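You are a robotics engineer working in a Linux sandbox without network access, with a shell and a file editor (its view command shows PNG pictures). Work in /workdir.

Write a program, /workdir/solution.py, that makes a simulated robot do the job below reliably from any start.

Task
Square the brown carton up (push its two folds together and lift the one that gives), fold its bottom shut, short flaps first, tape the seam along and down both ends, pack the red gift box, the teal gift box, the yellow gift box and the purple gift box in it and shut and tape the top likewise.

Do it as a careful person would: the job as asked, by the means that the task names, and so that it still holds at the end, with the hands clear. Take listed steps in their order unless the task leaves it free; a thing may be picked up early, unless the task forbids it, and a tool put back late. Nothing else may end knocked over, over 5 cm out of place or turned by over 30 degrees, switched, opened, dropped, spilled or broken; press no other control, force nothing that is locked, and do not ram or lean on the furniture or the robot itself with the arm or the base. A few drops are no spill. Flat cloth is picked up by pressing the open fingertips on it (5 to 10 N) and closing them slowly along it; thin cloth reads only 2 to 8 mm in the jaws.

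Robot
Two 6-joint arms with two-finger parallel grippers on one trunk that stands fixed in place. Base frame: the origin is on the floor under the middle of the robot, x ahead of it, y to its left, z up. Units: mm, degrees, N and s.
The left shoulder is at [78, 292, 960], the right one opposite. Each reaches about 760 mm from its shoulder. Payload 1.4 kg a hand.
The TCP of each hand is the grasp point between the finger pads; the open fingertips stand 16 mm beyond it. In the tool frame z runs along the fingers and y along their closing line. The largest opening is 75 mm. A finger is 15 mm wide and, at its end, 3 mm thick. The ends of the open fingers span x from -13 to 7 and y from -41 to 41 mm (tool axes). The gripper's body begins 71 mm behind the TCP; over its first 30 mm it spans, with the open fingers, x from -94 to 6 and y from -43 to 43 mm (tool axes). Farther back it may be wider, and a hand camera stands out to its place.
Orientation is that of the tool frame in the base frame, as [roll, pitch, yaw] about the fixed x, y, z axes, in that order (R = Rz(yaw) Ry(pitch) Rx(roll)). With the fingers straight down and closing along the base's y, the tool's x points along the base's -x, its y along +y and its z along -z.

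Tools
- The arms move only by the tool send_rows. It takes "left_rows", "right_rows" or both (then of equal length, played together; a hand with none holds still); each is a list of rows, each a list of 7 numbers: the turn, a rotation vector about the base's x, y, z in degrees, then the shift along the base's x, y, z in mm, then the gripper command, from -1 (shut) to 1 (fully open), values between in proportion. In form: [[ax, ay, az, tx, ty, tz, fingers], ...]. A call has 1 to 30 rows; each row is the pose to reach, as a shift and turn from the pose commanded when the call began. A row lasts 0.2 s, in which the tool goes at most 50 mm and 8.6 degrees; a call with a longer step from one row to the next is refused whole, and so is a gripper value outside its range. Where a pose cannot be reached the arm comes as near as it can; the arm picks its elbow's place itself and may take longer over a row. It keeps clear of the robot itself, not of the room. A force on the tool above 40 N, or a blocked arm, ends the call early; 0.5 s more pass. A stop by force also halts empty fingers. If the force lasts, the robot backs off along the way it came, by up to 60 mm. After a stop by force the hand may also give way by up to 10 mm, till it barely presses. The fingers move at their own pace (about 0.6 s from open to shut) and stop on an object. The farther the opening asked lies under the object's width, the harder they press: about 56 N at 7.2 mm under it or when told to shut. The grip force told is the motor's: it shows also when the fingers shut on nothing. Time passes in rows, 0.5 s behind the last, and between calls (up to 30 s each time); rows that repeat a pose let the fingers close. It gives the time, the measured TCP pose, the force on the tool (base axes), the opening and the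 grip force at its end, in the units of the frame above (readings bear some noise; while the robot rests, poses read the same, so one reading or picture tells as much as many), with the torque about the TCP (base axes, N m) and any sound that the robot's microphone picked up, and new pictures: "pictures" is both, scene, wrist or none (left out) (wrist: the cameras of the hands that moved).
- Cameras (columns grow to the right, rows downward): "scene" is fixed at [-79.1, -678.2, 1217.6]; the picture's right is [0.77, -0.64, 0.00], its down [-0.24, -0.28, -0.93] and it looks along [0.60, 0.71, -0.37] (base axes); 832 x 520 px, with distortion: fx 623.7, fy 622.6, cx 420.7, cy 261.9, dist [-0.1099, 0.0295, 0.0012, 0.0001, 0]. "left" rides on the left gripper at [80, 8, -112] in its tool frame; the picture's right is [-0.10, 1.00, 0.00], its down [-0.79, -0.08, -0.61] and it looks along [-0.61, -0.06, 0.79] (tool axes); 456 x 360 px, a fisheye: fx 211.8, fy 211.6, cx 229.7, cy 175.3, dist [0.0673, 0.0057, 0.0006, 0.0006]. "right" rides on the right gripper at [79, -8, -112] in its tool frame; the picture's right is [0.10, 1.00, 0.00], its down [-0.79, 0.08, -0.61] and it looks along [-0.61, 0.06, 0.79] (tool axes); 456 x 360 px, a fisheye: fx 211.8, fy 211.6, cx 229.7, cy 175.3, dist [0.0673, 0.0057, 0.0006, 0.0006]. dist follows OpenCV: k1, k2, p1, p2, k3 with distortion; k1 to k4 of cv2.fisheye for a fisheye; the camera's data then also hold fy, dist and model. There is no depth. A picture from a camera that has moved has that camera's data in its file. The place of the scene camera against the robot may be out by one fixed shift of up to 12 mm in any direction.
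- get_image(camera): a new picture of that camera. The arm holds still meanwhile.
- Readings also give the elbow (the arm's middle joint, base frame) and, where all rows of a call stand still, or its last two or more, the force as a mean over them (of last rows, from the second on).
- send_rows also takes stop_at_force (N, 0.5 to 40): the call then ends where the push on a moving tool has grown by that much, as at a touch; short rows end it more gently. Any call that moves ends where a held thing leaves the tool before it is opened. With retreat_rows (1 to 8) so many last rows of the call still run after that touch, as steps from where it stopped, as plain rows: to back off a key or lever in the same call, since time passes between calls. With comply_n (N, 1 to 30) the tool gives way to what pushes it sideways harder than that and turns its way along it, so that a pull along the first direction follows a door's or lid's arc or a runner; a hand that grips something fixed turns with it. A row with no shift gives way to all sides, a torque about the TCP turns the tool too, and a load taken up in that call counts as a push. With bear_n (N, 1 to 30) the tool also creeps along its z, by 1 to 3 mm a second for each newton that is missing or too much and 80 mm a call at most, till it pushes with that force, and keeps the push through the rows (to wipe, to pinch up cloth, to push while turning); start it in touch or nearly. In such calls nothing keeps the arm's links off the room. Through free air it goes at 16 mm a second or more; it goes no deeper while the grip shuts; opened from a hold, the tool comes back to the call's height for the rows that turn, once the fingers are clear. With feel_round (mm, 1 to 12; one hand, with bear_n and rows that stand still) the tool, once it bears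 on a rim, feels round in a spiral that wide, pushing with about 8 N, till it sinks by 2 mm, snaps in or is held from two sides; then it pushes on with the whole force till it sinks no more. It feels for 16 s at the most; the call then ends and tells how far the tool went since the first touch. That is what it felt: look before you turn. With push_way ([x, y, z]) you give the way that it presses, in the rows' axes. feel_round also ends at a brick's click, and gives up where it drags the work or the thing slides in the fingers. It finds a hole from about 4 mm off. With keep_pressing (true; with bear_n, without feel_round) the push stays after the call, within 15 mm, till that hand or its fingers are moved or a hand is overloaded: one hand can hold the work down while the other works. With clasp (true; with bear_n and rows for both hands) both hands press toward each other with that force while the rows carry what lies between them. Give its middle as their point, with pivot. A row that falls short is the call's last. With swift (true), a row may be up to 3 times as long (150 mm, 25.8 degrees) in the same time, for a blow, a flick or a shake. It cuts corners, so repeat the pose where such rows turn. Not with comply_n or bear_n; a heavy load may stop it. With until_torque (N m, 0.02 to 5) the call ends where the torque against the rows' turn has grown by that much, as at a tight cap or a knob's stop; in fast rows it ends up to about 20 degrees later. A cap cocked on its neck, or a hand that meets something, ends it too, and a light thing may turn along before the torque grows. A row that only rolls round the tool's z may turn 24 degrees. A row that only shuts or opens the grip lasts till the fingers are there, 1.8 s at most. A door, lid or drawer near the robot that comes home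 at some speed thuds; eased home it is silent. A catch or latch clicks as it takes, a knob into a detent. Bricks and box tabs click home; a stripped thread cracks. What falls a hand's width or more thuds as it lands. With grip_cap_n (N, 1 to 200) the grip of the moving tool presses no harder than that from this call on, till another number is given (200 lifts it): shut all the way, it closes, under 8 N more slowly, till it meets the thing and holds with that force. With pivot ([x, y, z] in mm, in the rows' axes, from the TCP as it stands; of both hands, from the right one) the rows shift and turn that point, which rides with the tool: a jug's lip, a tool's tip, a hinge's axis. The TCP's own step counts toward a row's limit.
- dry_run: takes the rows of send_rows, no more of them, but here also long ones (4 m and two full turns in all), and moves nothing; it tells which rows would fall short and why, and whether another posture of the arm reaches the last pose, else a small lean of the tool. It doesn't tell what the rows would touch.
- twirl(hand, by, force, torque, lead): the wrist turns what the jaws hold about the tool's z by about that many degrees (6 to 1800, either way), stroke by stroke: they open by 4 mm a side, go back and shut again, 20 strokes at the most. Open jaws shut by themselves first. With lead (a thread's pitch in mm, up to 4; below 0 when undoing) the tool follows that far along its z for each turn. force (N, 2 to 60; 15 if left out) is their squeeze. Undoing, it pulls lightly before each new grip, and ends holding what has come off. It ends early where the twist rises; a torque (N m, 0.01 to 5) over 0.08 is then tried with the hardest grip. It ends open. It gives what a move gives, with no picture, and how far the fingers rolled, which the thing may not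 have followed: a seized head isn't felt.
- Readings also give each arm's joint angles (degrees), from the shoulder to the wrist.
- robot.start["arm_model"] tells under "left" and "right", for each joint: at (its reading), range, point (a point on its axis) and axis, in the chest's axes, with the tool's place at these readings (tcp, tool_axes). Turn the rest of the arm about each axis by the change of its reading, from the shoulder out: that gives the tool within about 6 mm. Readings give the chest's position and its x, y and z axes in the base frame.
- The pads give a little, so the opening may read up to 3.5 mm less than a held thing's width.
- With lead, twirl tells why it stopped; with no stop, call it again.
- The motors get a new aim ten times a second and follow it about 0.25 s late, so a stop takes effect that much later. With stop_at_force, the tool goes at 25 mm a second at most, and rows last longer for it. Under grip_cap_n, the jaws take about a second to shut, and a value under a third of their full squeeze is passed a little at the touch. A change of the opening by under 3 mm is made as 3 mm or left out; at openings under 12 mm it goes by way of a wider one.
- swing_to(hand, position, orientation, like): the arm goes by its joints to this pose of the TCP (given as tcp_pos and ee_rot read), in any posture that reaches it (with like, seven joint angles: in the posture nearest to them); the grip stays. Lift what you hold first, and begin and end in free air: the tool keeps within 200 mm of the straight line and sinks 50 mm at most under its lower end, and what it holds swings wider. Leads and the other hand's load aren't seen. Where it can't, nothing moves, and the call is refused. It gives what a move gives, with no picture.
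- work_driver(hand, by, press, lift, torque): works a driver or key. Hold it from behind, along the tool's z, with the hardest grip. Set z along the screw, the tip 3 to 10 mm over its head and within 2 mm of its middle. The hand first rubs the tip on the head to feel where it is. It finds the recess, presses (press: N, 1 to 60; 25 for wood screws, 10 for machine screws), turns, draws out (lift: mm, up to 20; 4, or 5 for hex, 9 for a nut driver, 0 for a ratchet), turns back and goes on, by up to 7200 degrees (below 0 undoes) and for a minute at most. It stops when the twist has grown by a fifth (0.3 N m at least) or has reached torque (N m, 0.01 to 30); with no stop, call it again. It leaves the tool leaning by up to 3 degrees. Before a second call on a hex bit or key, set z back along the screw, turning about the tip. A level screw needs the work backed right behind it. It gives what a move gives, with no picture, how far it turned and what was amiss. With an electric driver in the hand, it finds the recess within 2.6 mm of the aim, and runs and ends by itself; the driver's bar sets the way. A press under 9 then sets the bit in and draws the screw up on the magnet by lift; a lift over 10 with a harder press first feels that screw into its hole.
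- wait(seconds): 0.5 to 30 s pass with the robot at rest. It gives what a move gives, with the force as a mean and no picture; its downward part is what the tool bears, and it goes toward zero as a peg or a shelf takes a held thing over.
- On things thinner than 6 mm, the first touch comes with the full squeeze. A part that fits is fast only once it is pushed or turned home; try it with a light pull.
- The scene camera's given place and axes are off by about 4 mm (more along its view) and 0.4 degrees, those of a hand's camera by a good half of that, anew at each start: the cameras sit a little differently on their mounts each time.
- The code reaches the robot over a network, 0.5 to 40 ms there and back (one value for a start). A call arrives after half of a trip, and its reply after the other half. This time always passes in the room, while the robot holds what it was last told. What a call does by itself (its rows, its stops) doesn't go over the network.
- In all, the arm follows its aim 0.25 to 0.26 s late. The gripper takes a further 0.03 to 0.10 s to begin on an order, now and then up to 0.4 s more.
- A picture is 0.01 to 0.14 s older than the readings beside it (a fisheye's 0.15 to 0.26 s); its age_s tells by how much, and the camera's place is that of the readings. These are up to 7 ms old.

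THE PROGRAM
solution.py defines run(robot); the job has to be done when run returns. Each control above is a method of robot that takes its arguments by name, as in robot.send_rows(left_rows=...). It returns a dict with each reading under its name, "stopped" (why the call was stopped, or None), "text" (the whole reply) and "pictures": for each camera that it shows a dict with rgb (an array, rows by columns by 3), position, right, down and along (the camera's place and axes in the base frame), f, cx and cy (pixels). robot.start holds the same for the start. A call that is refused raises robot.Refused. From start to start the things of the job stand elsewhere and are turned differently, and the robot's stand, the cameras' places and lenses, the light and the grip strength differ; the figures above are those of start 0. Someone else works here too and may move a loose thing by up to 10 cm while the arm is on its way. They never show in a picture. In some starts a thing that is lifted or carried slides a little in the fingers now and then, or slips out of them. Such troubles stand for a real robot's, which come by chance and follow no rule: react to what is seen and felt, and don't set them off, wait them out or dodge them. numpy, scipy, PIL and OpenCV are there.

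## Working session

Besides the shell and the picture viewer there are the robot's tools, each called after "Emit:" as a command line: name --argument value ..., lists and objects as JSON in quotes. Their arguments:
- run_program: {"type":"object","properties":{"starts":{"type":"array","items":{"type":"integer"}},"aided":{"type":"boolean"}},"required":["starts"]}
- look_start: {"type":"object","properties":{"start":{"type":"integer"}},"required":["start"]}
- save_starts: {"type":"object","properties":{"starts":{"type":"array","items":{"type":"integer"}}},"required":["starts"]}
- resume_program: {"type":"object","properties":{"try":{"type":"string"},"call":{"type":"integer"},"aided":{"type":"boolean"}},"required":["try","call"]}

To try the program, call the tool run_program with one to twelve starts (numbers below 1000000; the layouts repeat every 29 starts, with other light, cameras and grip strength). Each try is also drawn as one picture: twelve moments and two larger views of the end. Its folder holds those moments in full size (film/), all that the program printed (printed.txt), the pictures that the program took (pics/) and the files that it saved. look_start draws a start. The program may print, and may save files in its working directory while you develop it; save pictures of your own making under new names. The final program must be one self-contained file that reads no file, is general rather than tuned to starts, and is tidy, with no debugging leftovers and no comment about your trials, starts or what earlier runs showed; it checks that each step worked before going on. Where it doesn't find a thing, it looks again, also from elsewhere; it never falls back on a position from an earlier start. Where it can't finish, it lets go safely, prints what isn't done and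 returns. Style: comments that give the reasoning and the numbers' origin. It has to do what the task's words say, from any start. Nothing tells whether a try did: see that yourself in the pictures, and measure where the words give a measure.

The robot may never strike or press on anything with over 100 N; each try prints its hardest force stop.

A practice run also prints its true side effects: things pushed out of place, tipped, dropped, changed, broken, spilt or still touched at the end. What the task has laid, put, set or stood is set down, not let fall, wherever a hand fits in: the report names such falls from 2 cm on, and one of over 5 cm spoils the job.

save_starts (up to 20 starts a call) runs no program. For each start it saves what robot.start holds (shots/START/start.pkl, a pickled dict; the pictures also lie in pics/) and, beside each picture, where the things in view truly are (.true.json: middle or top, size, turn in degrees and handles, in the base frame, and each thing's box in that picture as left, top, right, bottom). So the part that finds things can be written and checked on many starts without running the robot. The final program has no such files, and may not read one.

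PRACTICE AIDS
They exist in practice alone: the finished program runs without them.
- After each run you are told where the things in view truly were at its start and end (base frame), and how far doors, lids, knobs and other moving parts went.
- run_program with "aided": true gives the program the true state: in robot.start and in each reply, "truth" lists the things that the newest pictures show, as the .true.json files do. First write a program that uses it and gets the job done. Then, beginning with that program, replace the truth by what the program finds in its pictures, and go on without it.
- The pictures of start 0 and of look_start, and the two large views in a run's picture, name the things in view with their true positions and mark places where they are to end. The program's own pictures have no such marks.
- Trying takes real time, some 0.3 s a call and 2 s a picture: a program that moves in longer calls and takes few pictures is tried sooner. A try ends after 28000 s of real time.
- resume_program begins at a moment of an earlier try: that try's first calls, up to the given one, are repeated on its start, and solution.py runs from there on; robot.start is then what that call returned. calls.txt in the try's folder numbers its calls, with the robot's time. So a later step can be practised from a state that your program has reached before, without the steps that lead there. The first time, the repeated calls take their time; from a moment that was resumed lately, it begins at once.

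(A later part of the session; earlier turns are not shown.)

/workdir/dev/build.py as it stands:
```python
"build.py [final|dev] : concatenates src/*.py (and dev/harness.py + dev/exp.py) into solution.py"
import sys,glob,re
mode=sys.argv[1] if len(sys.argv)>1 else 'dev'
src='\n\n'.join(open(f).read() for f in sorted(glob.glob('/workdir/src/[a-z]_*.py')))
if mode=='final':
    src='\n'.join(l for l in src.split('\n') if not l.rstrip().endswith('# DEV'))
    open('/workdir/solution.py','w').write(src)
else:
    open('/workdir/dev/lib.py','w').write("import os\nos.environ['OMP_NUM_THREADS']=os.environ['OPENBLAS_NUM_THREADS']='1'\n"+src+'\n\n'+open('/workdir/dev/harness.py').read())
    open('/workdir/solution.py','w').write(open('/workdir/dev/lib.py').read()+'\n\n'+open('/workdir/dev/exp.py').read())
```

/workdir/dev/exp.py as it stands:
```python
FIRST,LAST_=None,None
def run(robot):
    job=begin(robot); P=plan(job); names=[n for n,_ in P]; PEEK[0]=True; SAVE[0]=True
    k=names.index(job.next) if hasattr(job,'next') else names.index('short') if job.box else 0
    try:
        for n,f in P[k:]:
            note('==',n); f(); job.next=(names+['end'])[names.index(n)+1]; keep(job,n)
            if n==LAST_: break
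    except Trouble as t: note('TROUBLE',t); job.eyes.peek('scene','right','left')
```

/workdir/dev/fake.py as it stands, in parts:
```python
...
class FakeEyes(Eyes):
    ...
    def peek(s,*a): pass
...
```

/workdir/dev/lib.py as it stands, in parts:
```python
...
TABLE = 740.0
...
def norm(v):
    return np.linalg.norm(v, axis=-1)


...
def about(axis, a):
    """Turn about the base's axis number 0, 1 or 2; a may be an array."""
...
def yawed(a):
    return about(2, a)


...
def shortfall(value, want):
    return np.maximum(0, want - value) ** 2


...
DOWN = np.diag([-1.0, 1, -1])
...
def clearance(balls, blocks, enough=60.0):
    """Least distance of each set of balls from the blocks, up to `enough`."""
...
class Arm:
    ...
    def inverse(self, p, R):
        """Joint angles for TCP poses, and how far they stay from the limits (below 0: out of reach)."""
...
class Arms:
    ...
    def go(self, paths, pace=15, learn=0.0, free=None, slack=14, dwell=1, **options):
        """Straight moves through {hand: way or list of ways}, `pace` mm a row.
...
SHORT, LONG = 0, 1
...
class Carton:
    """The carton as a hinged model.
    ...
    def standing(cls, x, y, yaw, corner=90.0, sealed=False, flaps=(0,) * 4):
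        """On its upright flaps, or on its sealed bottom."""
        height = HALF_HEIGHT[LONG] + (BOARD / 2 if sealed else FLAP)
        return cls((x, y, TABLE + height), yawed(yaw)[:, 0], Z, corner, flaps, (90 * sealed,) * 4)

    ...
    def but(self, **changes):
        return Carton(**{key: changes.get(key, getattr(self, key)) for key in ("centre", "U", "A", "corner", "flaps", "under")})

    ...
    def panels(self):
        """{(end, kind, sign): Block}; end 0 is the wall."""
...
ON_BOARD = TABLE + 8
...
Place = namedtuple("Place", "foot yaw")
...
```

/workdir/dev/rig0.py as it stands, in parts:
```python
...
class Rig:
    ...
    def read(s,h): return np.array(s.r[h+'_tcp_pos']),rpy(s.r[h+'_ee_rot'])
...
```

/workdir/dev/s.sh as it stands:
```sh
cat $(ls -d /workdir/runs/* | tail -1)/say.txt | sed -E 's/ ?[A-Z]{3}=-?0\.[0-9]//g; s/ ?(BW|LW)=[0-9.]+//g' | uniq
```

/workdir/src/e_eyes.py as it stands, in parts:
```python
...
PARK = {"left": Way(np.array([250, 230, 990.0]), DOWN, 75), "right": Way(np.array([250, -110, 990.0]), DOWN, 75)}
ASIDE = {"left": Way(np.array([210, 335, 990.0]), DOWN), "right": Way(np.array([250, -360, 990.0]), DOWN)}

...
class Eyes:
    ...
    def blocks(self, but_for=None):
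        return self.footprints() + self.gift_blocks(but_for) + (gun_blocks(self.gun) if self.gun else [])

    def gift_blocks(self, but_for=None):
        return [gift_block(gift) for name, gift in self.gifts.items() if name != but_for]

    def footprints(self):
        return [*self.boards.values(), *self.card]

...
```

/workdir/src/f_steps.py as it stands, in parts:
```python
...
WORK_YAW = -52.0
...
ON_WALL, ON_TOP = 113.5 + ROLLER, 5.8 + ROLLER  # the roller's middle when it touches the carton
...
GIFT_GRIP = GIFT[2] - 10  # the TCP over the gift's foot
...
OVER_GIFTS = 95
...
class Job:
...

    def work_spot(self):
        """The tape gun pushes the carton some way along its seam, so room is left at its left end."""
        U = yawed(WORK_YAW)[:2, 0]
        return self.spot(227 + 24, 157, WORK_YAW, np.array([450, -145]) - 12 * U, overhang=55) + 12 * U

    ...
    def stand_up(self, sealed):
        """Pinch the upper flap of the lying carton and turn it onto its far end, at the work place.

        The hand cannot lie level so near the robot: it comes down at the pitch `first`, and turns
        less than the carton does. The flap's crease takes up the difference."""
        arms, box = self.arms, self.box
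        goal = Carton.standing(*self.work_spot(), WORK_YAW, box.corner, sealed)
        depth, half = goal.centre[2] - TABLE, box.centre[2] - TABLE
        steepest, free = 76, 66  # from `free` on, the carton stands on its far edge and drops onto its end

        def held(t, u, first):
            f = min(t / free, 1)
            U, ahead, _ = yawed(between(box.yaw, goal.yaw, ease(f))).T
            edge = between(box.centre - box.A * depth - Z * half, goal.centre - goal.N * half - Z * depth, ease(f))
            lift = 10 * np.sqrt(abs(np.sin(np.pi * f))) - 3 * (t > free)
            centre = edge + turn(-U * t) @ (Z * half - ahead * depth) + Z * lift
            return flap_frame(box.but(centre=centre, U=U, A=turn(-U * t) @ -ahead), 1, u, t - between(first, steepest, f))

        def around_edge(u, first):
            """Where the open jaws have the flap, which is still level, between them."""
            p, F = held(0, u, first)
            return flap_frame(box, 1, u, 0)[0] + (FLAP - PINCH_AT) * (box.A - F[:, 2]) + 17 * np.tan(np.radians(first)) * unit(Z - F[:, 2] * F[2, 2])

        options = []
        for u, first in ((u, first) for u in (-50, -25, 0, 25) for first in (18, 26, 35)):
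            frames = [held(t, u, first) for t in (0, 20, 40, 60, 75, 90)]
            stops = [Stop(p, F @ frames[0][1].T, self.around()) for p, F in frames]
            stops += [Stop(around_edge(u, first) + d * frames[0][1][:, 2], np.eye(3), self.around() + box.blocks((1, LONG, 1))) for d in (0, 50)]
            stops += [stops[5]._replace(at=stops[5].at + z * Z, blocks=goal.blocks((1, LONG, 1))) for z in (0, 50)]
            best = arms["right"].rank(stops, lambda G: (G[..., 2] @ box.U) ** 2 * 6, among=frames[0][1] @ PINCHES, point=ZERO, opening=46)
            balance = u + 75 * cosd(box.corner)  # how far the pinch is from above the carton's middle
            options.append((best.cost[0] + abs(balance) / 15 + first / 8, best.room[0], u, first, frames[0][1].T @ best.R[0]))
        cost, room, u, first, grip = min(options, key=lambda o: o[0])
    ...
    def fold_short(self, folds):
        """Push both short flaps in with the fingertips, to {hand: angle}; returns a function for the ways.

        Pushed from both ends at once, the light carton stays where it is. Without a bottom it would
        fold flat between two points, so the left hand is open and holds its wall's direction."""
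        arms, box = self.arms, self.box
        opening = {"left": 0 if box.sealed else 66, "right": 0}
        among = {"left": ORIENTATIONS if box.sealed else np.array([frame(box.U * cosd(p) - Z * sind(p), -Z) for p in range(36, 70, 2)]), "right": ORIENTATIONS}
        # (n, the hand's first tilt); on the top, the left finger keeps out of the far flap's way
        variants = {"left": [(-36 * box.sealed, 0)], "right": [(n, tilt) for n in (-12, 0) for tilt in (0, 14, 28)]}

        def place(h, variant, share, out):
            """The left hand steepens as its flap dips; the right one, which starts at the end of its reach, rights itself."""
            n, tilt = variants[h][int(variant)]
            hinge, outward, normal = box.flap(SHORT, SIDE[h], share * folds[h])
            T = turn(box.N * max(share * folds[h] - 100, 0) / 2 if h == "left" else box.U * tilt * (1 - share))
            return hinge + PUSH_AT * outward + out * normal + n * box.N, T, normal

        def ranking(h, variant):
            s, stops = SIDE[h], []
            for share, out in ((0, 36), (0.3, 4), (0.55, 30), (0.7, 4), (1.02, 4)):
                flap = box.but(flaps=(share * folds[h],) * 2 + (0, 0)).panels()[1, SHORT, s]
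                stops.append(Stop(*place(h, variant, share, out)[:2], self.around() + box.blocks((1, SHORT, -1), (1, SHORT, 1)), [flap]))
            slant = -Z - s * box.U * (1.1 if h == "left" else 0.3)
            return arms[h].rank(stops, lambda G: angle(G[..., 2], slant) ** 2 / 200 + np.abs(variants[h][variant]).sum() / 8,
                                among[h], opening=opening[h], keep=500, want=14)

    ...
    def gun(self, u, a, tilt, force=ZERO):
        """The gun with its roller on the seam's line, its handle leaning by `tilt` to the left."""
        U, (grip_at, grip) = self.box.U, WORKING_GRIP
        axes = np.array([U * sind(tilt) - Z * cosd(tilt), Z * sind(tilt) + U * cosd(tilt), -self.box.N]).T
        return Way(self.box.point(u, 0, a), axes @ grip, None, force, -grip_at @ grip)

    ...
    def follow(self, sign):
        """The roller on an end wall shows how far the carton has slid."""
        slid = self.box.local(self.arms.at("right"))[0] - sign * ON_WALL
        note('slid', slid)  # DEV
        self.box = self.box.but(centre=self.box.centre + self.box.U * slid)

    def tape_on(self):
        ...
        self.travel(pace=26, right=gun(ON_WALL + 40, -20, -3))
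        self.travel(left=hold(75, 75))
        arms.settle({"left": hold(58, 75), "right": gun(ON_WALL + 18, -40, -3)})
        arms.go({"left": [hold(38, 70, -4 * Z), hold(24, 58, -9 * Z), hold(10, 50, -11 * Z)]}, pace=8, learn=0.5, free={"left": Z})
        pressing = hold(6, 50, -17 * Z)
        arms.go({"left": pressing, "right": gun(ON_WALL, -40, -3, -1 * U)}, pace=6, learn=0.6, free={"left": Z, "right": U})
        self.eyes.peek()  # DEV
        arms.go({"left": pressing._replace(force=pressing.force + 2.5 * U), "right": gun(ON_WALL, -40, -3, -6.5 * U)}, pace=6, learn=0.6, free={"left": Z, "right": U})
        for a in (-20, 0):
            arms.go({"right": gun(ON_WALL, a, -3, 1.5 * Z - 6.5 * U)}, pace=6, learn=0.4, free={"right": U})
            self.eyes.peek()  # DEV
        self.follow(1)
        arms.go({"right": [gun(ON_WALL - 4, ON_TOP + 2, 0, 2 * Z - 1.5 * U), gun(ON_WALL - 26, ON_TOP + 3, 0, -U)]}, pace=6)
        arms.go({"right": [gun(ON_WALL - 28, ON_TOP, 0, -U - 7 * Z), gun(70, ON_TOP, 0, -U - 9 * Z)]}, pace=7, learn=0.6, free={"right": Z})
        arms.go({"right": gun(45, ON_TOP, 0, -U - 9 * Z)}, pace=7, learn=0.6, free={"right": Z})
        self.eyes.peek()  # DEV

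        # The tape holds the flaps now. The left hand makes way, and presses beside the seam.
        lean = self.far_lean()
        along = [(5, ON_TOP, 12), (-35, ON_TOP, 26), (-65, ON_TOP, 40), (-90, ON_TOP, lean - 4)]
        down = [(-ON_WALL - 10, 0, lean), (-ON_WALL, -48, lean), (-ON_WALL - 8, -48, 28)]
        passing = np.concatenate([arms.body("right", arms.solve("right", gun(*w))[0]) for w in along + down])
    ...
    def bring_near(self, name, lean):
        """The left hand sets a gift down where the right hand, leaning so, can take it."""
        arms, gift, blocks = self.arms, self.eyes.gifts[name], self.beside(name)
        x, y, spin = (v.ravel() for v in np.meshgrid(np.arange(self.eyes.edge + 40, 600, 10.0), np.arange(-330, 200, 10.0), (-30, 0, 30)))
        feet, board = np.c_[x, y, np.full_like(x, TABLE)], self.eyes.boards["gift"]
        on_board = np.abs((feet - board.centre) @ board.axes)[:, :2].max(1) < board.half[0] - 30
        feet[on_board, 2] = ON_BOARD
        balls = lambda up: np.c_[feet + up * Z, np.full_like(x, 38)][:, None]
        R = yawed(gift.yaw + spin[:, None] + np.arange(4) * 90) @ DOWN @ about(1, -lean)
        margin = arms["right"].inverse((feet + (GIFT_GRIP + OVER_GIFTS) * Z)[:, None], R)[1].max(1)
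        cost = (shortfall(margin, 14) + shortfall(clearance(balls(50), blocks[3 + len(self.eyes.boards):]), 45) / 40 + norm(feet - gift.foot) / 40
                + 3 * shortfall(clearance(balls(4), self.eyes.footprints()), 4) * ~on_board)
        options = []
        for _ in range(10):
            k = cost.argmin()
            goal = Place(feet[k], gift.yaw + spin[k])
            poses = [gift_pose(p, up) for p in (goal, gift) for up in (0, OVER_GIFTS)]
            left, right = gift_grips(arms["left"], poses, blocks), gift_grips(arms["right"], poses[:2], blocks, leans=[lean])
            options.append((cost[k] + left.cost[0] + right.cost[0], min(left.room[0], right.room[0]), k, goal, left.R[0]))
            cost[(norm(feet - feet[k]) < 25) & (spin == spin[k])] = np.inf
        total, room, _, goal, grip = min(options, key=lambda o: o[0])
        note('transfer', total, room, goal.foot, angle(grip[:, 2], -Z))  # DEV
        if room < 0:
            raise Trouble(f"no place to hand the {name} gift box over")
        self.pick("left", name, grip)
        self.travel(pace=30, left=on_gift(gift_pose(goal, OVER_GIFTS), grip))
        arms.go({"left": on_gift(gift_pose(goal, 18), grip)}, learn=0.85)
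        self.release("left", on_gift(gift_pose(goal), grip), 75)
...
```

```bash
cd /workdir; sh dev/s.sh | grep -v "^search\|locate\|^check" | cut -c1-200 | tail -n +14; cat dev/all.txt
```

```text
      (460,-140,866)y-52 BBF=83 BTF=2 FBF=60 LBF=96 RBF=89 RW=90 t90
160 290s l(-12,-28,15) e(-2,1,-8) F(-1,2,-7) o0 r(5,16,9) e(-5,-12,-15) F(1,-1,-5) o0  
      (460,-140,866)y-52 BBF=90 BTF=2 FBF=82 LBF=96 RBF=90 RW=90 t90
162 291s l(-10,-23,9) e(0,1,5) F(2,-1,-9) o0 r(6,20,8) e(-4,-4,4) F(1,4,-10) o0  
      (464,-136,866)y-52 BBF=90 BTF=6 FBF=90 FTF=-4 LBF=96 RBF=91 RW=90 t90
164 296s l(-9,-23,11) e(1,2,7) F(2,-1,-10) o0 r(6,21,7) e(-4,-3,3) F(1,3,-13) o0  
      (464,-136,866)y-52 BBF=91 BTF=6 FBF=91 FTF=-4 LBF=96 RBF=95 RW=90 t90
166 300s l(-9,-65,91) e(1,2,-6) F(-1,0,1) o0 r(11,65,98) e(0,-2,2) F(0,0,-1) o0  
167 301s  
=== KEPT long at call 167
== station
station [5 20 40]
travel {'right': (393, 17)}
168 306s r(271,-200,-71) e(0,1,-4) F(0,-1,1) o52  
169 307s r(270,-201,-99) e(0,0,4) F(0,0,-2) o52  
170 308s r(271,-202,-104) e(0,-1,-1) F(0,0,-1) o52  
171 310s r(272,-200,-141) e(1,1,2) F(1,0,-2) o52  
172 311s r(270,-201,-145) e(-1,0,-2) F(0,0,-1) o52  
173 312s r(270,-201,-145) e(-1,0,-2) F(0,0,0) o22  
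handle 21.8
174 316s r(365,-239,-142) e(3,-2,1) F(-1,1,2) o22  
175 318s r(365,-239,-144) e(3,-2,1) F(0,0,-1) o22  
176 319s l(-9,-67,93) e(1,1,-4) F(-1,0,1) o0 r(363,-240,-146) e(1,-3,-3) F(-1,0,0) o52  
177 321s r(360,-239,-77) e(-2,-2,-5) F(-1,0,2) o52  
travel {'left': (434, 35), 'right': (661, 26)}
178 327s l(-421,59,75) e(1,-1,-1) F(0,0,1) o75 r(-149,-145,78) e(3,1,1) F(0,0,-1) o75  
LOOK 83 [ 461.9 -141.9  -52.9   91.6   90.    90.    49.9   54.4] up
   err [ 0.4 -1.4  1.1] -0.6 corner 91.0 FBF=52 LBF=96 BBF=53 RBF=88
182 329s  
=== KEPT station at call 182
== take
travel {'right': (675, 30)}
183 335s r(358,-198,-62) e(-1,1,5) F(0,1,-1) o52  
184 337s r(359,-198,-97) e(0,1,6) F(0,1,-1) o52  
185 338s r(357,-199,-105) e(-2,0,-3) F(0,0,0) o52  
186 338s r(360,-198,-102) e(1,1,0) F(0,1,-1) o52  
187 340s r(361,-201,-141) e(2,-2,2) F(0,1,-1) o52  
188 341s r(360,-201,-144) e(1,-2,-1) F(0,1,-1) o52  
189 342s  
190 344s r(361,-199,-143) e(1,0,0) F(0,0,-1) o22  
handle 21.8
191 347s r(358,-199,-74) e(-1,0,-6) F(0,0,1) o22  
192 348s  
=== KEPT take at call 192
== on
holder 55
travel {'right': (623, 22)}
193 355s r(195,-110,-37) e(29,-110,-17) F(0,1,-1) o22  
194 356s r(166,-4,-17) e(0,-4,3) F(0,1,-1) o22  
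travel {'left': (524, 20)}
195 360s l(-52,2,77) e(-2,2,2) F(1,0,-1) o75  
196 361s l(-51,2,54) e(-1,2,-4) F(0,0,1) o75 r(145,-3,-42) e(1,-3,-2) F(0,1,0) o22  
197 362s l(-50,1,59) e(0,1,1) F(0,0,1) o75 r(145,1,-39) e(1,1,1) F(0,0,0) o22  
198 366s l(-53,-3,11) e(-3,-3,1) F(1,0,-11) o50  
199 368s l(-51,-2,13) e(-1,-2,7) F(2,0,-14) o50 r(125,1,-39) e(-1,1,1) F(-1,0,0) o22  
      BBF=90 BTF=2 FBF=90 LBF=96 RBF=90 t90
201 371s l(-52,-2,12) e(-2,-2,6) F(4,1,-16) o50 r(125,2,-39) e(-1,2,1) F(-6,-1,0) o22  rip
202 373s r(125,3,-17) e(-1,3,3) F(-6,-1,1) o22  rip
      BBF=90 BTF=2 FBF=90 LBF=96 RBF=90 t90
204 374s r(100,4,17) e(-26,4,17) F(-4,0,-2) o22  rip
TROUBLE something is in the right hand's way
      BBF=90 BTF=2 FBF=90 LBF=96 RBF=90 t90
0 [800s cpu38] long:gap8
1 [811s cpu40] off:ml1 pack0:ml1 pack1:ml1 pack2:ml1 pack3:ml1 off2:ml1
2 [815s cpu41] off:ml1 pack0:ml1 pack1:ml1 pack2:ml1 pack3:ml1 off2:ml1,or1-7
3 [825s cpu39] off2:or1-5
4 [367s cpu21] **pack0: no place to hand the yellow gift box over
5 [818s cpu36] 
```

```bash
cd /workdir && python3 - <<'E'
p='src/f_steps.py'; s=open(p).read()
old=s[s.index("        for a in (-20, 0):\n"):s.index("        arms.go({\"right\": [gun(ON_WALL - 28, ON_TOP, 0")]
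s=s.replace(old,'''        arms.go({"right": gun(ON_WALL, -18, -3, 1.5 * Z - 6.5 * U)}, pace=6, learn=0.4, free={"right": U})
        self.eyes.peek()  # DEV
        self.follow(1)
        arms.go({"right": [gun(ON_WALL, -2, -3, 1.5 * Z - 6 * U), gun(ON_WALL - 4, ON_TOP + 2, 0, Z - 1.5 * U), gun(ON_WALL - 26, ON_TOP + 3, 0, -U)]}, pace=6)
''')
s=s.replace('''    def work_spot(self):
        """The tape gun pushes the carton some way along its seam, so room is left at its left end."""''','''    def work_spot(self, sealed=False):
        """The tape gun pushes the carton some way along its seam, so room is left at its left end.

        Sealed, it stands lower: farther out, the gun then clears the robot's plate."""''')
s=s.replace("np.array([450, -145]) - 12 * U","np.array([475 if sealed else 450, -145]) - 12 * U").replace("goal = Carton.standing(*self.work_spot(), WORK_YAW, box.corner, sealed)","goal = Carton.standing(*self.work_spot(sealed), WORK_YAW, box.corner, sealed)")
old=s[s.index("        x, y, spin = (v.ravel() for v in np.meshgrid(np.arange(self.eyes.edge + 40"):s.index("        options = []\n        for _ in range(10):")]
s=s.replace(old,'''        x, y, yaw = (v.ravel() for v in np.meshgrid(np.arange(self.eyes.edge + 30, 600, 8.0), np.arange(-330, 200, 10.0), gift.yaw + np.arange(-45, 45, 15)))
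        feet = np.c_[x, y, np.full_like(x, TABLE)]
        rim = feet[:, None] + np.array([(a, b, 4) for a in (-27, 0, 27) for b in (-27, 0, 27)]) @ yawed(-yaw)
        board = self.eyes.boards["gift"]
        on_board = np.abs((rim - board.centre) @ board.axes)[..., :2].max((1, 2)) < board.half[0]
        feet[on_board, 2] = ON_BOARD
        R = yawed(yaw[:, None] + np.arange(4) * 90) @ DOWN @ about(1, -lean)
        margin = arms["right"].inverse((feet + (GIFT_GRIP + OVER_GIFTS) * Z)[:, None], R)[1].max(1)
        tall = self.box.blocks() + self.eyes.gift_blocks(name)
        cost = (shortfall(margin, 14) + shortfall(clearance(np.c_[feet + 50 * Z, np.full_like(x, 38)][:, None], tall), 45) / 40 + norm(feet - gift.foot) / 40
                + 3 * shortfall(clearance(np.pad(rim, ((0, 0), (0, 0), (0, 1))), self.eyes.footprints()), 9) * ~on_board + shortfall(rim[..., 0].min(1), self.eyes.edge + 5) / 4)
''')
s=s.replace("goal = Place(feet[k], gift.yaw + spin[k])","goal = Place(feet[k], yaw[k])").replace("(spin == spin[k])","(yaw == yaw[k])")
open(p,'w').write(s)
p='src/e_eyes.py'; s=open(p).read()
s=s.replace("[210, 335, 990.0]","[240, 335, 985.0]")
open(p,'w').write(s)
E
python3 dev/build.py; cat dev/all.txt | tail -n +7
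```

```text
6 [797s cpu38] 
```

Emit:
resume_program --try "070_start34" --call 192 --aided true

```text
start 34: the program ran to its end; ended at 808 s after 271 calls; force stops 0; side effects: carton left top is still touched; carton front top is still touched; picture: runs/071_start34/film.png
truly, at the start (base frame, mm): red gift box middle [473.0, 218.0, 786.0], turned -156.0 degrees; brown carton inside top [422.0, -105.0, 818.0], turned -94.0 degrees; teal gift box middle [380.0, 183.0, 786.0], turned -163.0 degrees; yellow gift box middle [509.0, 125.0, 786.0], turned -161.0 degrees; purple gift box middle [415.0, 89.0, 786.0], turned -154.0 degrees; brown carton left bottom flap middle [384.0, -67.0, 748.0], turned to 0.0 degrees (shut 90.0, open 0.0); brown carton front bottom flap middle [378.0, -101.0, 742.0], turned to 0.0 degrees (shut 90.0, open 0.0); gift board middle [444.0, 154.0, 744.0], turned -159.0 degrees; brown carton left wall middle [469.0, -73.0, 748.0], turned to 2.0 degrees (shut 90.0, open 0.0); brown carton back bottom flap middle [367.0, -251.0, 751.0], turned to 0.0 degrees (shut 90.0, open 0.0); brown carton right bottom flap middle [369.0, -286.0, 744.0], turned to -0.0 degrees (shut 90.0, open 0.0); brown carton back wall middle [456.0, -257.0, 751.0], turned to 178.0 degrees (shut 90.0, open 0.0); brown carton left top flap middle [554.0, -79.0, 748.0], turned to 0.0 degrees (shut 90.0, open 0.0); brown carton right wall middle [453.0, -293.0, 744.0], turned to 2.0 degrees (shut 90.0, open 0.0); brown carton front top flap middle [555.0, -114.0, 742.0], turned to 0.0 degrees (shut 90.0, open 0.0); brown carton back top flap middle [544.0, -264.0, 751.0], turned to 0.0 degrees (shut 90.0, open 0.0)
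truly, at the end (base frame, mm): brown carton middle [521.0, -120.0, 792.0], turned -58.0 degrees; red gift box middle [422.0, -180.0, 781.0], turned -148.0 degrees; teal gift box middle [385.0, -117.0, 785.0], turned -148.0 degrees; yellow gift box middle [484.0, -133.0, 781.0], turned -148.0 degrees; purple gift box middle [449.0, -77.0, 785.0], turned 31.0 degrees; brown carton front top flap middle [510.0, -127.0, 879.0], turned to 19.9 degrees (shut 90.0, open 0.0); brown carton left top flap middle [415.0, -98.0, 831.0], turned to 102.5 degrees (shut 90.0, open 0.0); brown carton left wall middle [395.0, -66.0, 792.0], turned to 90.9 degrees (shut 90.0, open 0.0); brown carton back top flap middle [390.0, -200.0, 881.0], turned to 1.1 degrees (shut 90.0, open 0.0); brown carton back wall middle [389.0, -200.0, 792.0], turned to 89.1 degrees (shut 90.0, open 0.0); brown carton right top flap middle [495.0, -222.0, 838.0], turned to 91.5 degrees (shut 90.0, open 0.0); brown carton back bottom flap middle [422.0, -180.0, 742.0], turned to 90.0 degrees (shut 90.0, open 0.0); brown carton right wall middle [515.0, -255.0, 792.0], turned to 90.9 degrees (shut 90.0, open 0.0); gift board middle [444.0, 154.0, 744.0], turned -159.0 degrees; carton leaflet middle [818.0, -96.0, 873.0], turned -98.0 degrees; red tape gun middle [547.0, -504.0, 777.0], turned 40.0 degrees
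truly, parts that move: brown carton left bottom flap turns from 90 (shut) to 0 (open) degrees: 0 at the start, 0 to 95.9 on the way, 89.7 at the end; brown carton front bottom flap turns from 90 (shut) to 0 (open) degrees: 0 at the start, 0 to 90.6 on the way, 90 at the end; brown carton left wall turns from 90 (shut) to 0 (open) degrees: 2 at the start, 2 to 91 on the way, 90.9 at the end; brown carton back bottom flap turns from 90 (shut) to 0 (open) degrees: 0 at the start, -0.5 to 90.6 on the way, 90 at the end; brown carton right bottom flap turns from 90 (shut) to 0 (open) degrees: -0 at the start, -0 to 94.6 on the way, 89.9 at the end; brown carton back wall turns from 90 (shut) to 0 (open) degrees: 178 at the start, 89 to 178 on the way, 89.1 at the end; brown carton left top flap turns from 90 (shut) to 0 (open) degrees: 0 at the start, 0 to 102.5 on the way, 102.5 at the end; brown carton right wall turns from 90 (shut) to 0 (open) degrees: 2 at the start, 2 to 91 on the way, 90.9 at the end
```

```bash
cd /workdir; sh dev/s.sh | grep -v "^search\|locate\|^check\|^travel" > /tmp/s.txt; grep -n "KEPT\|LOOK\|  err\|TROUBLE\|^pack\|transfer\|slid\|rip\|snap\|^sight\|^gift" /tmp/s.txt | cut -c1-190; sed -n '/== top/,$p' /tmp/s.txt | cut -c1-200; cat dev/all.txt | tail -n +8
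```

```text
11:201 371s l(-52,-3,12) e(-2,-3,6) F(4,1,-16) o49 r(125,2,-37) e(-1,2,3) F(-6,0,-1) o22  rip
12:202 373s r(125,2,-17) e(-1,2,1) F(-6,-1,1) o22  rip
14:slid -1.2
15:204 377s r(87,-3,19) e(-13,-3,-2) F(0,0,0) o22  rip, rip
16:205 381s r(71,-2,18) e(1,-2,0) F(-1,1,-10) o22  rip
17:206 382s r(46,1,18) e(1,1,0) F(-1,0,-10) o22  rip
25:213 400s r(-1,0,18) e(-6,0,0) F(0,0,-8) o22  rip, rip
26:214 403s r(-38,0,18) e(-3,0,0) F(0,1,-8) o22  rip, rip
27:215 405s r(-65,-1,18) e(0,-1,-1) F(0,1,-7) o22  rip
28:216 408s r(-92,-1,17) e(-2,-1,-1) F(0,1,-7) o22  rip
30:=== KEPT on at call 217
32:218 412s r(-133,-3,-6) e(3,-3,-4) F(0,0,0) o22  rip
34:220 414s r(-127,-3,-5) e(-1,-3,1) F(4,1,-1) o22  rip
35:slid -1.0
38:223 417s r(-126,0,-27) e(0,0,1) F(7,1,-1) o22  rip
40:225 419s r(-126,0,-49) e(0,0,1) F(7,0,-1) o22  rip
42:227 422s r(-128,0,-49) e(1,0,1) F(4,1,-1) o22  snap
48:=== KEPT off at call 232
59:LOOK 83 [ 461.3 -141.8  -52.9   91.7   90.1   90.    90.3   89.4] up
60:   err [ 0.3 -1.8  1.1] -1.0 corner 90.9 RBF=91 LBF=96 FBF=90 BBF=90
62:=== KEPT put at call 245
67:sight [ 0.   0.  -0.  -2.1 -0.6  0.5] [ 0.   0.  -0.1 -0.  -1.8  1.9] [ 0.   0.   0.4 -0.8  0.   0.  -0.3  0. ] 82 146
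81:LOOK 85 [ 490.1 -141.4  -76.5   89.7   -1.1    3.2    2.6   -0.5] lying
82:   err [ 0.7 -1.8 -0. ] 0.3 corner 90.9 RBF=90 LBF=94 FBF=90
84:=== KEPT tip at call 265
89:sight [-0.1 -0.  -0.  -0.1 -1.4 -0.3] [ 0.   0.  -0.  -0.  -0.1 -1.3  0.4  0.1] 94 76
107:LOOK 77 [ 464.9 -153.7  -53.4   90.3    0.7    1.8    1.7    1.6] up
108:   err [-0.6 -0.7  0.5] -0.5 corner 90.9 LBF=93 FBF=90 BBF=90
110:=== KEPT up at call 287
112:pack purple 3.3 43.5 24.0 -5.7 9.8
113:transfer 2.8 10.0 [336.  30. 740.] 0.0
119:gift 52.4
126:pack purple 3.3 3.6 0.0 6.9 10.0
132:gift 52.4
148:LOOK 75 [ 464.7 -154.   -53.4   90.5    0.8    2.2    2.     1.6] up
149:   err [-0.8 -1.   0.5] -0.6 corner 90.9 LBF=90 FBF=90 BBF=90
151:=== KEPT pack0 at call 322
153:pack yellow 3.3 51.9 48.0 -6.7 12.8
154:transfer 6.7 9.5 [336.  20. 740.] 12.0
160:gift 52.4
167:pack yellow 3.3 3.7 0.0 6.9 9.5
173:gift 52.4
189:LOOK 77 [ 464.5 -154.2  -53.4   90.2    0.9    2.6    1.9    1.5] up
190:   err [-1.  -1.2  0.5] -0.6 corner 90.9 RBF=90 LBF=90 FBF=90 BBF=90
192:=== KEPT pack1 at call 357
194:pack teal 2.4 70.3 42.0 -10.4 9.6
195:transfer 4.3 9.8 [336.  30. 740.] 0.0
201:gift 52.4
208:pack teal 2.4 2.7 0.0 7.6 9.8
215:gift 52.4
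230:LOOK 77 [ 464.5 -154.2  -53.2   90.2    0.9    2.6    1.6    1.8] up
231:   err [-1.  -1.2  0.5] -0.4 corner 90.9 RBF=90 LBF=90 FBF=90 BBF=90
233:=== KEPT pack2 at call 392
235:pack red 4.5 1029.3 48.0 -10.0 -10.6
236:transfer 7.3 7.7 [352.  10. 740.] 0.0
244:gift 52.4
251:pack red 4.5 5.6 6.0 5.9 18.2
258:gift 52.4
274:LOOK 75 [ 464.7 -154.   -53.4   90.4    0.8    2.9    2.2    1.2] up
275:   err [-0.8 -1.   0.5] -0.6 corner 90.9 RBF=90 FBF=90 BBF=90
277:=== KEPT pack3 at call 430
281:sight [ 0.  -0.  -0.1 -3.1  1.9  1.7] [-0.1 -0.   0.   0.1 -0.8  0.1] [ 0.   0.   0.5 -0.2  0.   0.  -0.8 -0.5] 86 141
305:sight [ 0.   0.  -0.   0.7 -1.2  1. ] [ 0.   0.   0.1  0.  -0.   0.   0.   0.2] 97 34
316:TROUBLE something is in the right hand's way
== top
both [5.92 0 0 45.33] 15.6 14.2 0.0 3.0 [[-0.82 -0.56 -0.12] [0.49 -0.57 -0.67]] [[0.25 -0.96 -0.13] [0.11 0.16 -0.98]]
431 767s l(-148,-34,58) e(-1,2,1) F(2,-1,-1) o0 r(150,0,61) e(2,0,4) F(0,0,-1) o0  
sight [ 0.  -0.  -0.1 -3.1  1.9  1.7] [-0.1 -0.   0.   0.1 -0.8  0.1] [ 0.   0.   0.5 -0.2  0.   0.  -0.8 -0.5] 86 141
434 769s l(-138,-34,56) e(-2,3,-1) F(1,0,-1) o0 r(137,-2,53) e(1,-2,-4) F(0,0,1) o0  
435 771s l(-97,-36,58) e(1,0,3) F(5,0,-2) o0 r(89,0,50) e(-2,0,-3) F(-4,-1,0) o0  
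short 0.2 [17.8 28.9] [4.53 4.28]
      (464,-152,792)y-52 BBF=90 LTF=21 RTF=33 RW=91 p(-75,40,-54)0/0 r(-3,-37,-57)0/0 t(-75,-36,-54)0/0
437 773s l(-81,-37,50) e(1,-1,1) F(4,0,-4) o0 r(67,-1,37) e(-2,0,0) F(-2,0,-2) o0  
short 0.4 [35.21 54.2] [4.53 4.13]
      (464,-152,792)y-52 BBF=90 LTF=38 RTF=56 RW=91 p(-75,40,-54)0/0 r(-3,-37,-57)0/0 t(-75,-36,-54)0/0
439 775s l(-69,-37,39) e(0,-1,1) F(4,0,-5) o0 r(57,-1,17) e(0,0,2) F(0,0,-3) o0  
short 0.5 [52.06 77.04] [4.59 4.3]
      (464,-152,792)y-52 BBF=90 LTF=55 RTF=76 RW=91 p(-75,40,-54)0/0 r(-3,-37,-57)0/0 t(-75,-36,-54)0/0
441 776s l(-60,-37,24) e(0,-2,0) F(2,0,-5) o0 r(55,-2,-5) e(0,-1,5) F(1,1,-5) o0  
short 0.7 [69.01 98.54] [4.59 4.76]
      (464,-152,792)y-52 BBF=90 LTF=72 RTF=98 RW=91 p(-75,40,-54)0/0 r(-3,-37,-58)0/0 t(-75,-36,-54)0/0
443 778s l(-57,-37,6) e(-1,-1,-4) F(0,0,-4) o0 r(62,-2,-27) e(0,-2,2) F(2,1,-4) o0  
short 0.9 [87.33 122.18] [4.2 5.01]
      (464,-152,792)y-52 BBF=90 LTF=91 RTF=124 RW=91 p(-75,40,-54)0/0 r(-3,-37,-58)0/0 t(-75,-36,-54)0/0 t90
445 780s l(-57,-36,-5) e(-2,0,-2) F(3,0,-6) o0 r(79,3,-42) e(3,3,2) F(3,0,-2) o0  
short 1 [99.27 146.21] [3.97 4.89]
      (465,-152,792)y-52 BBF=90 LTF=102 RTF=151 RW=91 p(-75,40,-54)0/0 r(-3,-37,-58)0/0 t(-75,-36,-54)0/0 t90
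447 790s  
448 792s r(74,-2,53) e(-1,-2,-4) F(0,-1,1) o0  
both [5.05 45 7 34.06] 13.5 17.0 -10.0 10.0 [[-0.82 -0.56 -0.12] [0.49 -0.57 -0.67]] [[-0.36 -0.58 -0.73] [0.27 0.68 -0.68]]
449 797s r(12,109,110) e(3,-1,1) F(0,0,0) o0  
sight [ 0.   0.  -0.   0.7 -1.2  1. ] [ 0.   0.   0.1  0.  -0.   0.   0.   0.2] 97 34
451 798s r(12,110,91) e(3,-1,2) F(0,1,-1) o0  
452 800s r(9,103,69) e(0,0,-7) F(0,0,1) o0  
453 802s r(7,89,64) e(-3,-7,0) F(0,-2,-6) o0  
454 804s r(7,75,62) e(-2,-1,1) F(0,-3,-6) o0  
      (465,-152,792)y-52 BBF=90 FBF=90 FTF=17 LBF=90 LTF=102 RTF=92 RW=91 p(-76,40,-54)0/0 r(-3,-37,-58)0/0 t(-75,-36,-54)0/0 t90 y(-11,41,-57)0/0
456 805s l(-57,-40,-5) e(-2,-5,-2) F(2,0,-6) o0 r(11,67,62) e(2,9,7) F(0,-4,-5) o0  
      (460,-156,792)y-55 BBF=90 FBF=90 FTF=18 LBF=90 LTF=102 RTF=92 RW=91 p(-72,37,-54)-3/0 r(-3,-43,-58)-3/0 t(-76,-39,-54)-3/0 t90 y(-7,34,-58)-3/0
458 807s l(-57,-45,-6) e(-3,-10,-3) F(2,1,-5) o0 r(14,58,61) e(5,21,22) F(-1,-6,-10) o0  
      (455,-160,792)y-58 BBF=90 FBF=90 FTF=19 LBF=90 LTF=102 RTF=92 RW=91 p(-71,33,-54)-5/0 r(-5,-50,-58)-5/0 t(-77,-42,-54)-5/0 t90 y(-5,28,-58)-5/0
460 808s r(13,56,59) e(4,28,36) F(0,-4,-15) o0  
TROUBLE something is in the right hand's way
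      (455,-160,792)y-58 BBF=90 FTF=20 LTF=102 RTF=92 RW=91 p(-71,33,-54)-6/0 r(-5,-50,-58)-5/0 t(-77,-42,-54)-5/0 t90 y(-5,28,-58)-5/0
7 [811s cpu38] off2:or1-7
8 [835s cpu39] 
9 [381s cpu23] **pack0: no place to hand the yellow gift box over
10 [375s cpu22] **pack0: no place to hand the teal gift box over
11 [166s cpu11] survey:mr1 open:mr1 stand:mr1 square:mr1 short:mr1 **station: no free way for the hands
12 [778s cpu37] open:ol1-2
13 [438s cpu23] **pack1: no place to hand the red gift box over
14 [428s cpu25] off:ml1 pack0:ml1 **pack1: no place to hand the purple gift box over
15 [827s cpu40] 
16 [814s cpu38] 
17 [815s cpu39] on:gap4 off:gap-5,ml1 pack0:ml1 pack1:ml1 pack2:ml1 pack3:ml1 off2:ml1
18 [398s cpu21] **pack0: no place to hand the purple gift box over
19 [837s cpu38] off2:or1-1
20 [809s cpu36] off:gap9 off2:or1-7
21 [828s cpu38] 
22 [805s cpu40] 
23 [402s cpu23] off:ml1 **pack0: no place to hand the yellow gift box over
24 [808s cpu41] 
25 [394s cpu22] off:ml1 **pack0: no place to hand the teal gift box over
26 [804s cpu38] 
27 [810s cpu41] open:ol1-1 on:gap6 off:gap3
28 [794s cpu39] 
```

View /workdir/runs/071_start34/film.png

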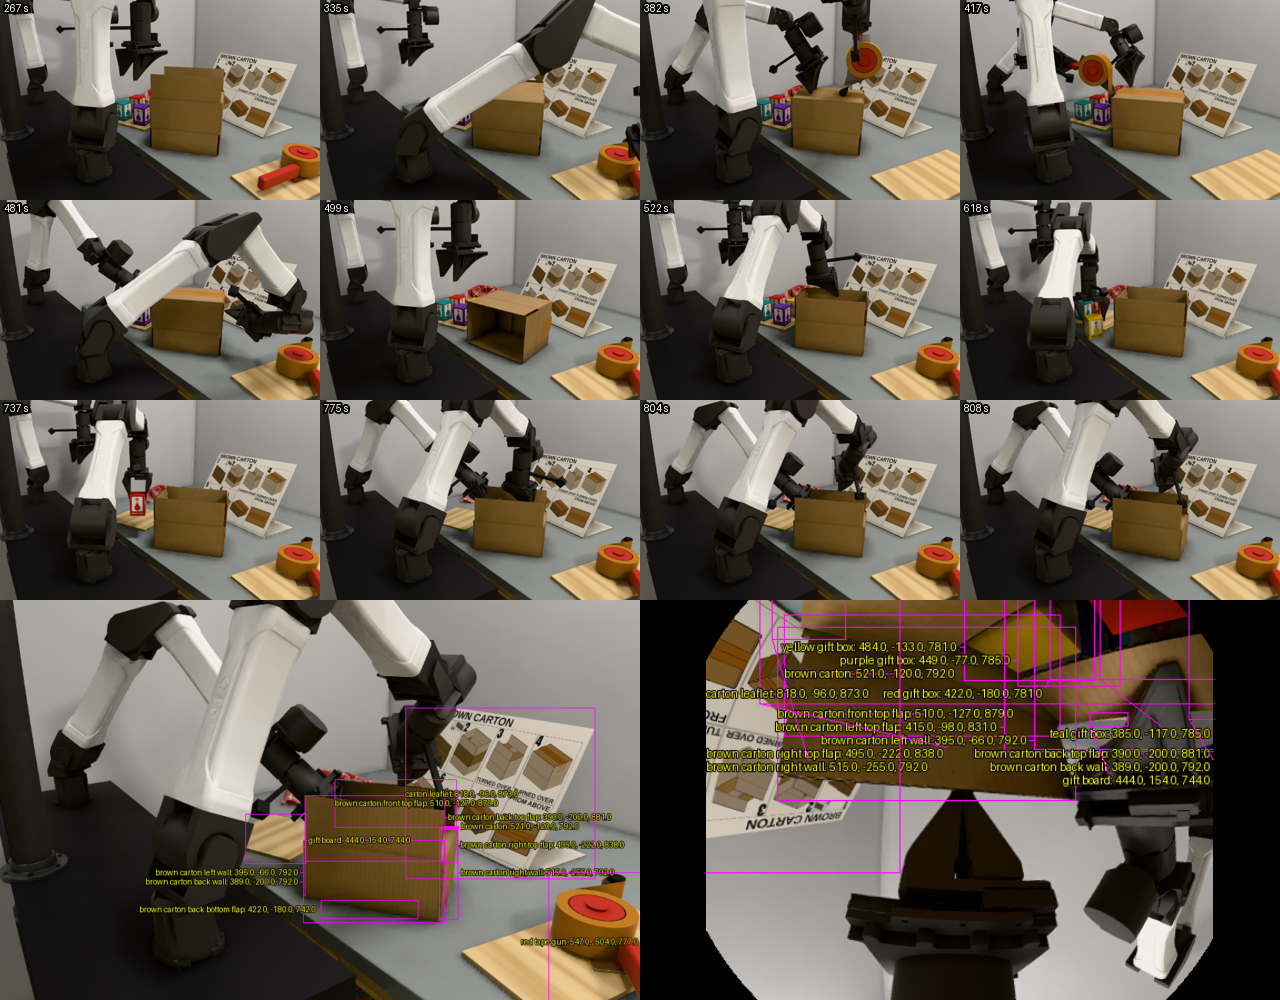

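```bash
cd /workdir && python3 - <<'E'
p='src/f_steps.py'; s=open(p).read()
s=s.replace('''variants = {"left": [(-36 * box.sealed, 0)],''','''variants = {"left": [(-36, 0), (-26, 0)] if box.sealed else [(0, 0)],''')
s=s.replace('''            slant = -Z - s * box.U * (1.1''','''            if box.sealed and h == "left":
                stops += [stops[-1]._replace(blocks=[box.but(flaps=(fold,) * 4).panels()[1, LONG, 1] for fold in range(10, 100, 10)])]
            slant = -Z - s * box.U * (1.1''')
open(p,'w').write(s)
E
python3 dev/build.py; cd dev; python3 map.py "450,490" "-145,-215" "-52," top; V=1 python3 map.py "465," "-154," "-52," top | grep "both\|why left" -A6 | head -24| cut -c1-170
```

```text
multiprocessing.pool.RemoteTraceback: 
"""
Traceback (most recent call last):
  File "/workdir/dev/map.py", line 23, in one
    job.arms.travel(PARK,[]); r.low={}; f()
                                        ~^^
  File "/workdir/dev/lib.py", line 1657, in fold_top
    short = self.fold_short({"left": 97, "right": 145})
  File "/workdir/dev/lib.py", line 1569, in fold_short
    chosen, variant = choose_both(**{h: merged({k: ranking(h, k) for k in range(len(variants[h]))}) for h in SIDE})
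                      ~~~~~~~~~~~^^^^^^^^^^^^^^^^^^^^^^^^^^^^^^^^^^^^^^^^^^^^^^^^^^^^^^^^^^^^^^^^^^^^^^^^^^^^^^^^^^
  File "/workdir/dev/lib.py", line 304, in choose_both
    apart = gap(left.balls[i], right.balls[j]).min()
            ~~~^^^^^^^^^^^^^^^^^^^^^^^^^^^^^^^
  File "/workdir/dev/lib.py", line 167, in gap
    square = a[..., :3] @ np.swapaxes(-2 * b[..., :3], -1, -2)
             ~~~~~~~~~~~^~~~~~~~~~~~~~~~~~~~~~~~~~~~~~~~~~~~~~
ValueError: operands could not be broadcast together with remapped shapes [original->remapped]: (6,78,3)->(6,newaxis,newaxis) (5,3,78)->(5,newaxis,newaxis)  and requested shape (78,78)
"""

The above exception was the direct cause of the following exception:

Traceback (most recent call last):
  File "/workdir/dev/map.py", line 32, in <module>
    for s in p.imap(one,[(x,y,w,sys.argv[4]) for w in eval(sys.argv[3]) for x in eval(sys.argv[1]) for y in eval(sys.argv[2])]): print(s,flush=True)
             ~~~~~~^^^^^^^^^^^^^^^^^^^^^^^^^^^^^^^^^^^^^^^^^^^^^^^^^^^^^^^^^^^^^^^^^^^^^^^^^^^^^^^^^^^^^^^^^^^^^^^^^^^^^^^^^^^^
ValueError: operands could not be broadcast together with remapped shapes [original->remapped]: (6,78,3)->(6,newaxis,newaxis) (5,3,78)->(5,newaxis,newaxis)  and requested shape (78,78)
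multiprocessing.pool.RemoteTraceback: 
"""
Traceback (most recent call last):
  File "/workdir/dev/map.py", line 23, in one
    job.arms.travel(PARK,[]); r.low={}; f()
                                        ~^^
  File "/workdir/dev/lib.py", line 1657, in fold_top
    short = self.fold_short({"left": 97, "right": 145})
  File "/workdir/dev/lib.py", line 1569, in fold_short
    chosen, variant = choose_both(**{h: merged({k: ranking(h, k) for k in range(len(variants[h]))}) for h in SIDE})
                      ~~~~~~~~~~~^^^^^^^^^^^^^^^^^^^^^^^^^^^^^^^^^^^^^^^^^^^^^^^^^^^^^^^^^^^^^^^^^^^^^^^^^^^^^^^^^^
  File "/workdir/dev/lib.py", line 304, in choose_both
    apart = gap(left.balls[i], right.balls[j]).min()
            ~~~^^^^^^^^^^^^^^^^^^^^^^^^^^^^^^^
  File "/workdir/dev/lib.py", line 167, in gap
    square = a[..., :3] @ np.swapaxes(-2 * b[..., :3], -1, -2)
             ~~~~~~~~~~~^~~~~~~~~~~~~~~~~~~~~~~~~~~~~~~~~~~~~~
ValueError: operands could not be broadcast together with remapped shapes [original->remapped]: (6,78,3)->(6,newaxis,newaxis) (5,3,78)->(5,newaxis,newaxis)  and requested shape (78,78)
"""

The above exception was the direct cause of the following exception:

Traceback (most recent call last):
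  File "/workdir/dev/map.py", line 32, in <module>
    for s in p.imap(one,[(x,y,w,sys.argv[4]) for w in eval(sys.argv[3]) for x in eval(sys.argv[1]) for y in eval(sys.argv[2])]): print(s,flush=True)
             ~~~~~~^^^^^^^^^^^^^^^^^^^^^^^^^^^^^^^^^^^^^^^^^^^^^^^^^^^^^^^^^^^^^^^^^^^^^^^^^^^^^^^^^^^^^^^^^^^^^^^^^^^^^^^^^^^^
ValueError: operands could not be broadcast together with remapped shapes [original->remapped]: (6,78,3)->(6,newaxis,newaxis) (5,3,78)->(5,newaxis,newaxis)  and requested shape (78,78)
```

Emit:
resume_program --try "071_start34" --call 430 --aided true

```text
start 34: the program crashed; ended at 758 s after 0 calls; force stops 0; side effects: none; picture: runs/072_start34/film.png
truly, at the start (base frame, mm): red gift box middle [473.0, 218.0, 786.0], turned -156.0 degrees; brown carton inside top [422.0, -105.0, 818.0], turned -94.0 degrees; teal gift box middle [380.0, 183.0, 786.0], turned -163.0 degrees; yellow gift box middle [509.0, 125.0, 786.0], turned -161.0 degrees; purple gift box middle [415.0, 89.0, 786.0], turned -154.0 degrees; brown carton left bottom flap middle [384.0, -67.0, 748.0], turned to 0.0 degrees (shut 90.0, open 0.0); brown carton front bottom flap middle [378.0, -101.0, 742.0], turned to 0.0 degrees (shut 90.0, open 0.0); gift board middle [444.0, 154.0, 744.0], turned -159.0 degrees; brown carton left wall middle [469.0, -73.0, 748.0], turned to 2.0 degrees (shut 90.0, open 0.0); brown carton back bottom flap middle [367.0, -251.0, 751.0], turned to 0.0 degrees (shut 90.0, open 0.0); brown carton right bottom flap middle [369.0, -286.0, 744.0], turned to -0.0 degrees (shut 90.0, open 0.0); brown carton back wall middle [456.0, -257.0, 751.0], turned to 178.0 degrees (shut 90.0, open 0.0); brown carton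 left top flap middle [554.0, -79.0, 748.0], turned to 0.0 degrees (shut 90.0, open 0.0); brown carton right wall middle [453.0, -293.0, 744.0], turned to 2.0 degrees (shut 90.0, open 0.0); brown carton front top flap middle [555.0, -114.0, 742.0], turned to 0.0 degrees (shut 90.0, open 0.0); brown carton back top flap middle [544.0, -264.0, 751.0], turned to 0.0 degrees (shut 90.0, open 0.0)
truly, at the end (base frame, mm): brown carton middle [527.0, -107.0, 792.0], turned -53.0 degrees; red gift box middle [434.0, -175.0, 782.0], turned -143.0 degrees; teal gift box middle [392.0, -116.0, 785.0], turned -143.0 degrees; yellow gift box middle [492.0, -123.0, 782.0], turned -143.0 degrees; purple gift box middle [453.0, -71.0, 785.0], turned 37.0 degrees; brown carton left top flap middle [398.0, -64.0, 877.0], turned to 0.0 degrees (shut 90.0, open 0.0); brown carton back top flap middle [404.0, -198.0, 881.0], turned to 1.1 degrees (shut 90.0, open 0.0); brown carton left wall middle [398.0, -64.0, 792.0], turned to 90.9 degrees (shut 90.0, open 0.0); brown carton back wall middle [404.0, -199.0, 792.0], turned to 89.1 degrees (shut 90.0, open 0.0); brown carton front top flap middle [527.0, -107.0, 881.0], turned to 0.3 degrees (shut 90.0, open 0.0); brown carton left bottom flap middle [420.0, -95.0, 746.0], turned to 89.9 degrees (shut 90.0, open 0.0); brown carton back bottom flap middle [434.0, -175.0, 742.0], turned to 90.1 degrees (shut 90.0, open 0.0); gift board middle [444.0, 154.0, 744.0], turned -159.0 degrees; brown carton right top flap middle [533.0, -241.0, 877.0], turned to 0.4 degrees (shut 90.0, open 0.0); brown carton front bottom flap middle [497.0, -130.0, 742.0], turned to 90.2 degrees (shut 90.0, open 0.0); brown carton right wall middle [533.0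, -242.0, 792.0], turned to 90.9 degrees (shut 90.0, open 0.0)
truly, parts that move: brown carton left bottom flap turns from 90 (shut) to 0 (open) degrees: 0 at the start, 0 to 95.8 on the way, 89.9 at the end; brown carton front bottom flap turns from 90 (shut) to 0 (open) degrees: 0 at the start, 0 to 90.4 on the way, 90.2 at the end; brown carton left wall turns from 90 (shut) to 0 (open) degrees: 2 at the start, 2 to 91 on the way, 90.9 at the end; brown carton back bottom flap turns from 90 (shut) to 0 (open) degrees: 0 at the start, 0 to 90.4 on the way, 90.1 at the end; brown carton right bottom flap turns from 90 (shut) to 0 (open) degrees: -0 at the start, -0 to 91 on the way, 89.9 at the end; brown carton back wall turns from 90 (shut) to 0 (open) degrees: 178 at the start, 89.1 to 178 on the way, 89.1 at the end; brown carton left top flap turns from 90 (shut) to 0 (open) degrees: 0 at the start, 0 to 0 on the way, 0 at the end; brown carton right wall turns from 90 (shut) to 0 (open) degrees: 2 at the start, 2 to 91 on the way, 90.9 at the end
Traceback (most recent call last):
  File "solution.py", line 2110, in run
    note('==',n); f(); job.next=(names+['end'])[names.index(n)+1]; keep(job,n)
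                  ~^^
  File "solution.py", line 1955, in <lambda>
    L = lambda f, *a: lambda: (f(*a), job.look())  # DEV
                               ~^^^^
  File "solution.py", line 1657, in fold_top
    short = self.fold_short({"left": 97, "right": 145})
  File "solution.py", line 1569, in fold_short
    chosen, variant = choose_both(**{h: merged({k: ranking(h, k) for k in range(len(variants[h]))}) for h in SIDE})
                      ~~~~~~~~~~~^^^^^^^^^^^^^^^^^^^^^^^^^^^^^^^^^^^^^^^^^^^^^^^^^^^^^^^^^^^^^^^^^^^^^^^^^^^^^^^^^^
  File "solution.py", line 304, in choose_both
    apart = gap(left.balls[i], right.balls[j]).min()
            ~~~^^^^^^^^^^^^^^^^^^^^^^^^^^^^^^^
  File "solution.py", line 167, in gap
    square = a[..., :3] @ np.swapaxes(-2 * b[..., :3], -1, -2)
             ~~~~~~~~~~~^~~~~~~~~~~~~~~~~~~~~~~~~~~~~~~~~~~~~~
ValueError: operands could not be broadcast together with remapped shapes [original->remapped]: (6,78,3)->(6,newaxis,newaxis) (5,3,78)->(5,newaxis,newaxis)  and requested shape (78,78)
```

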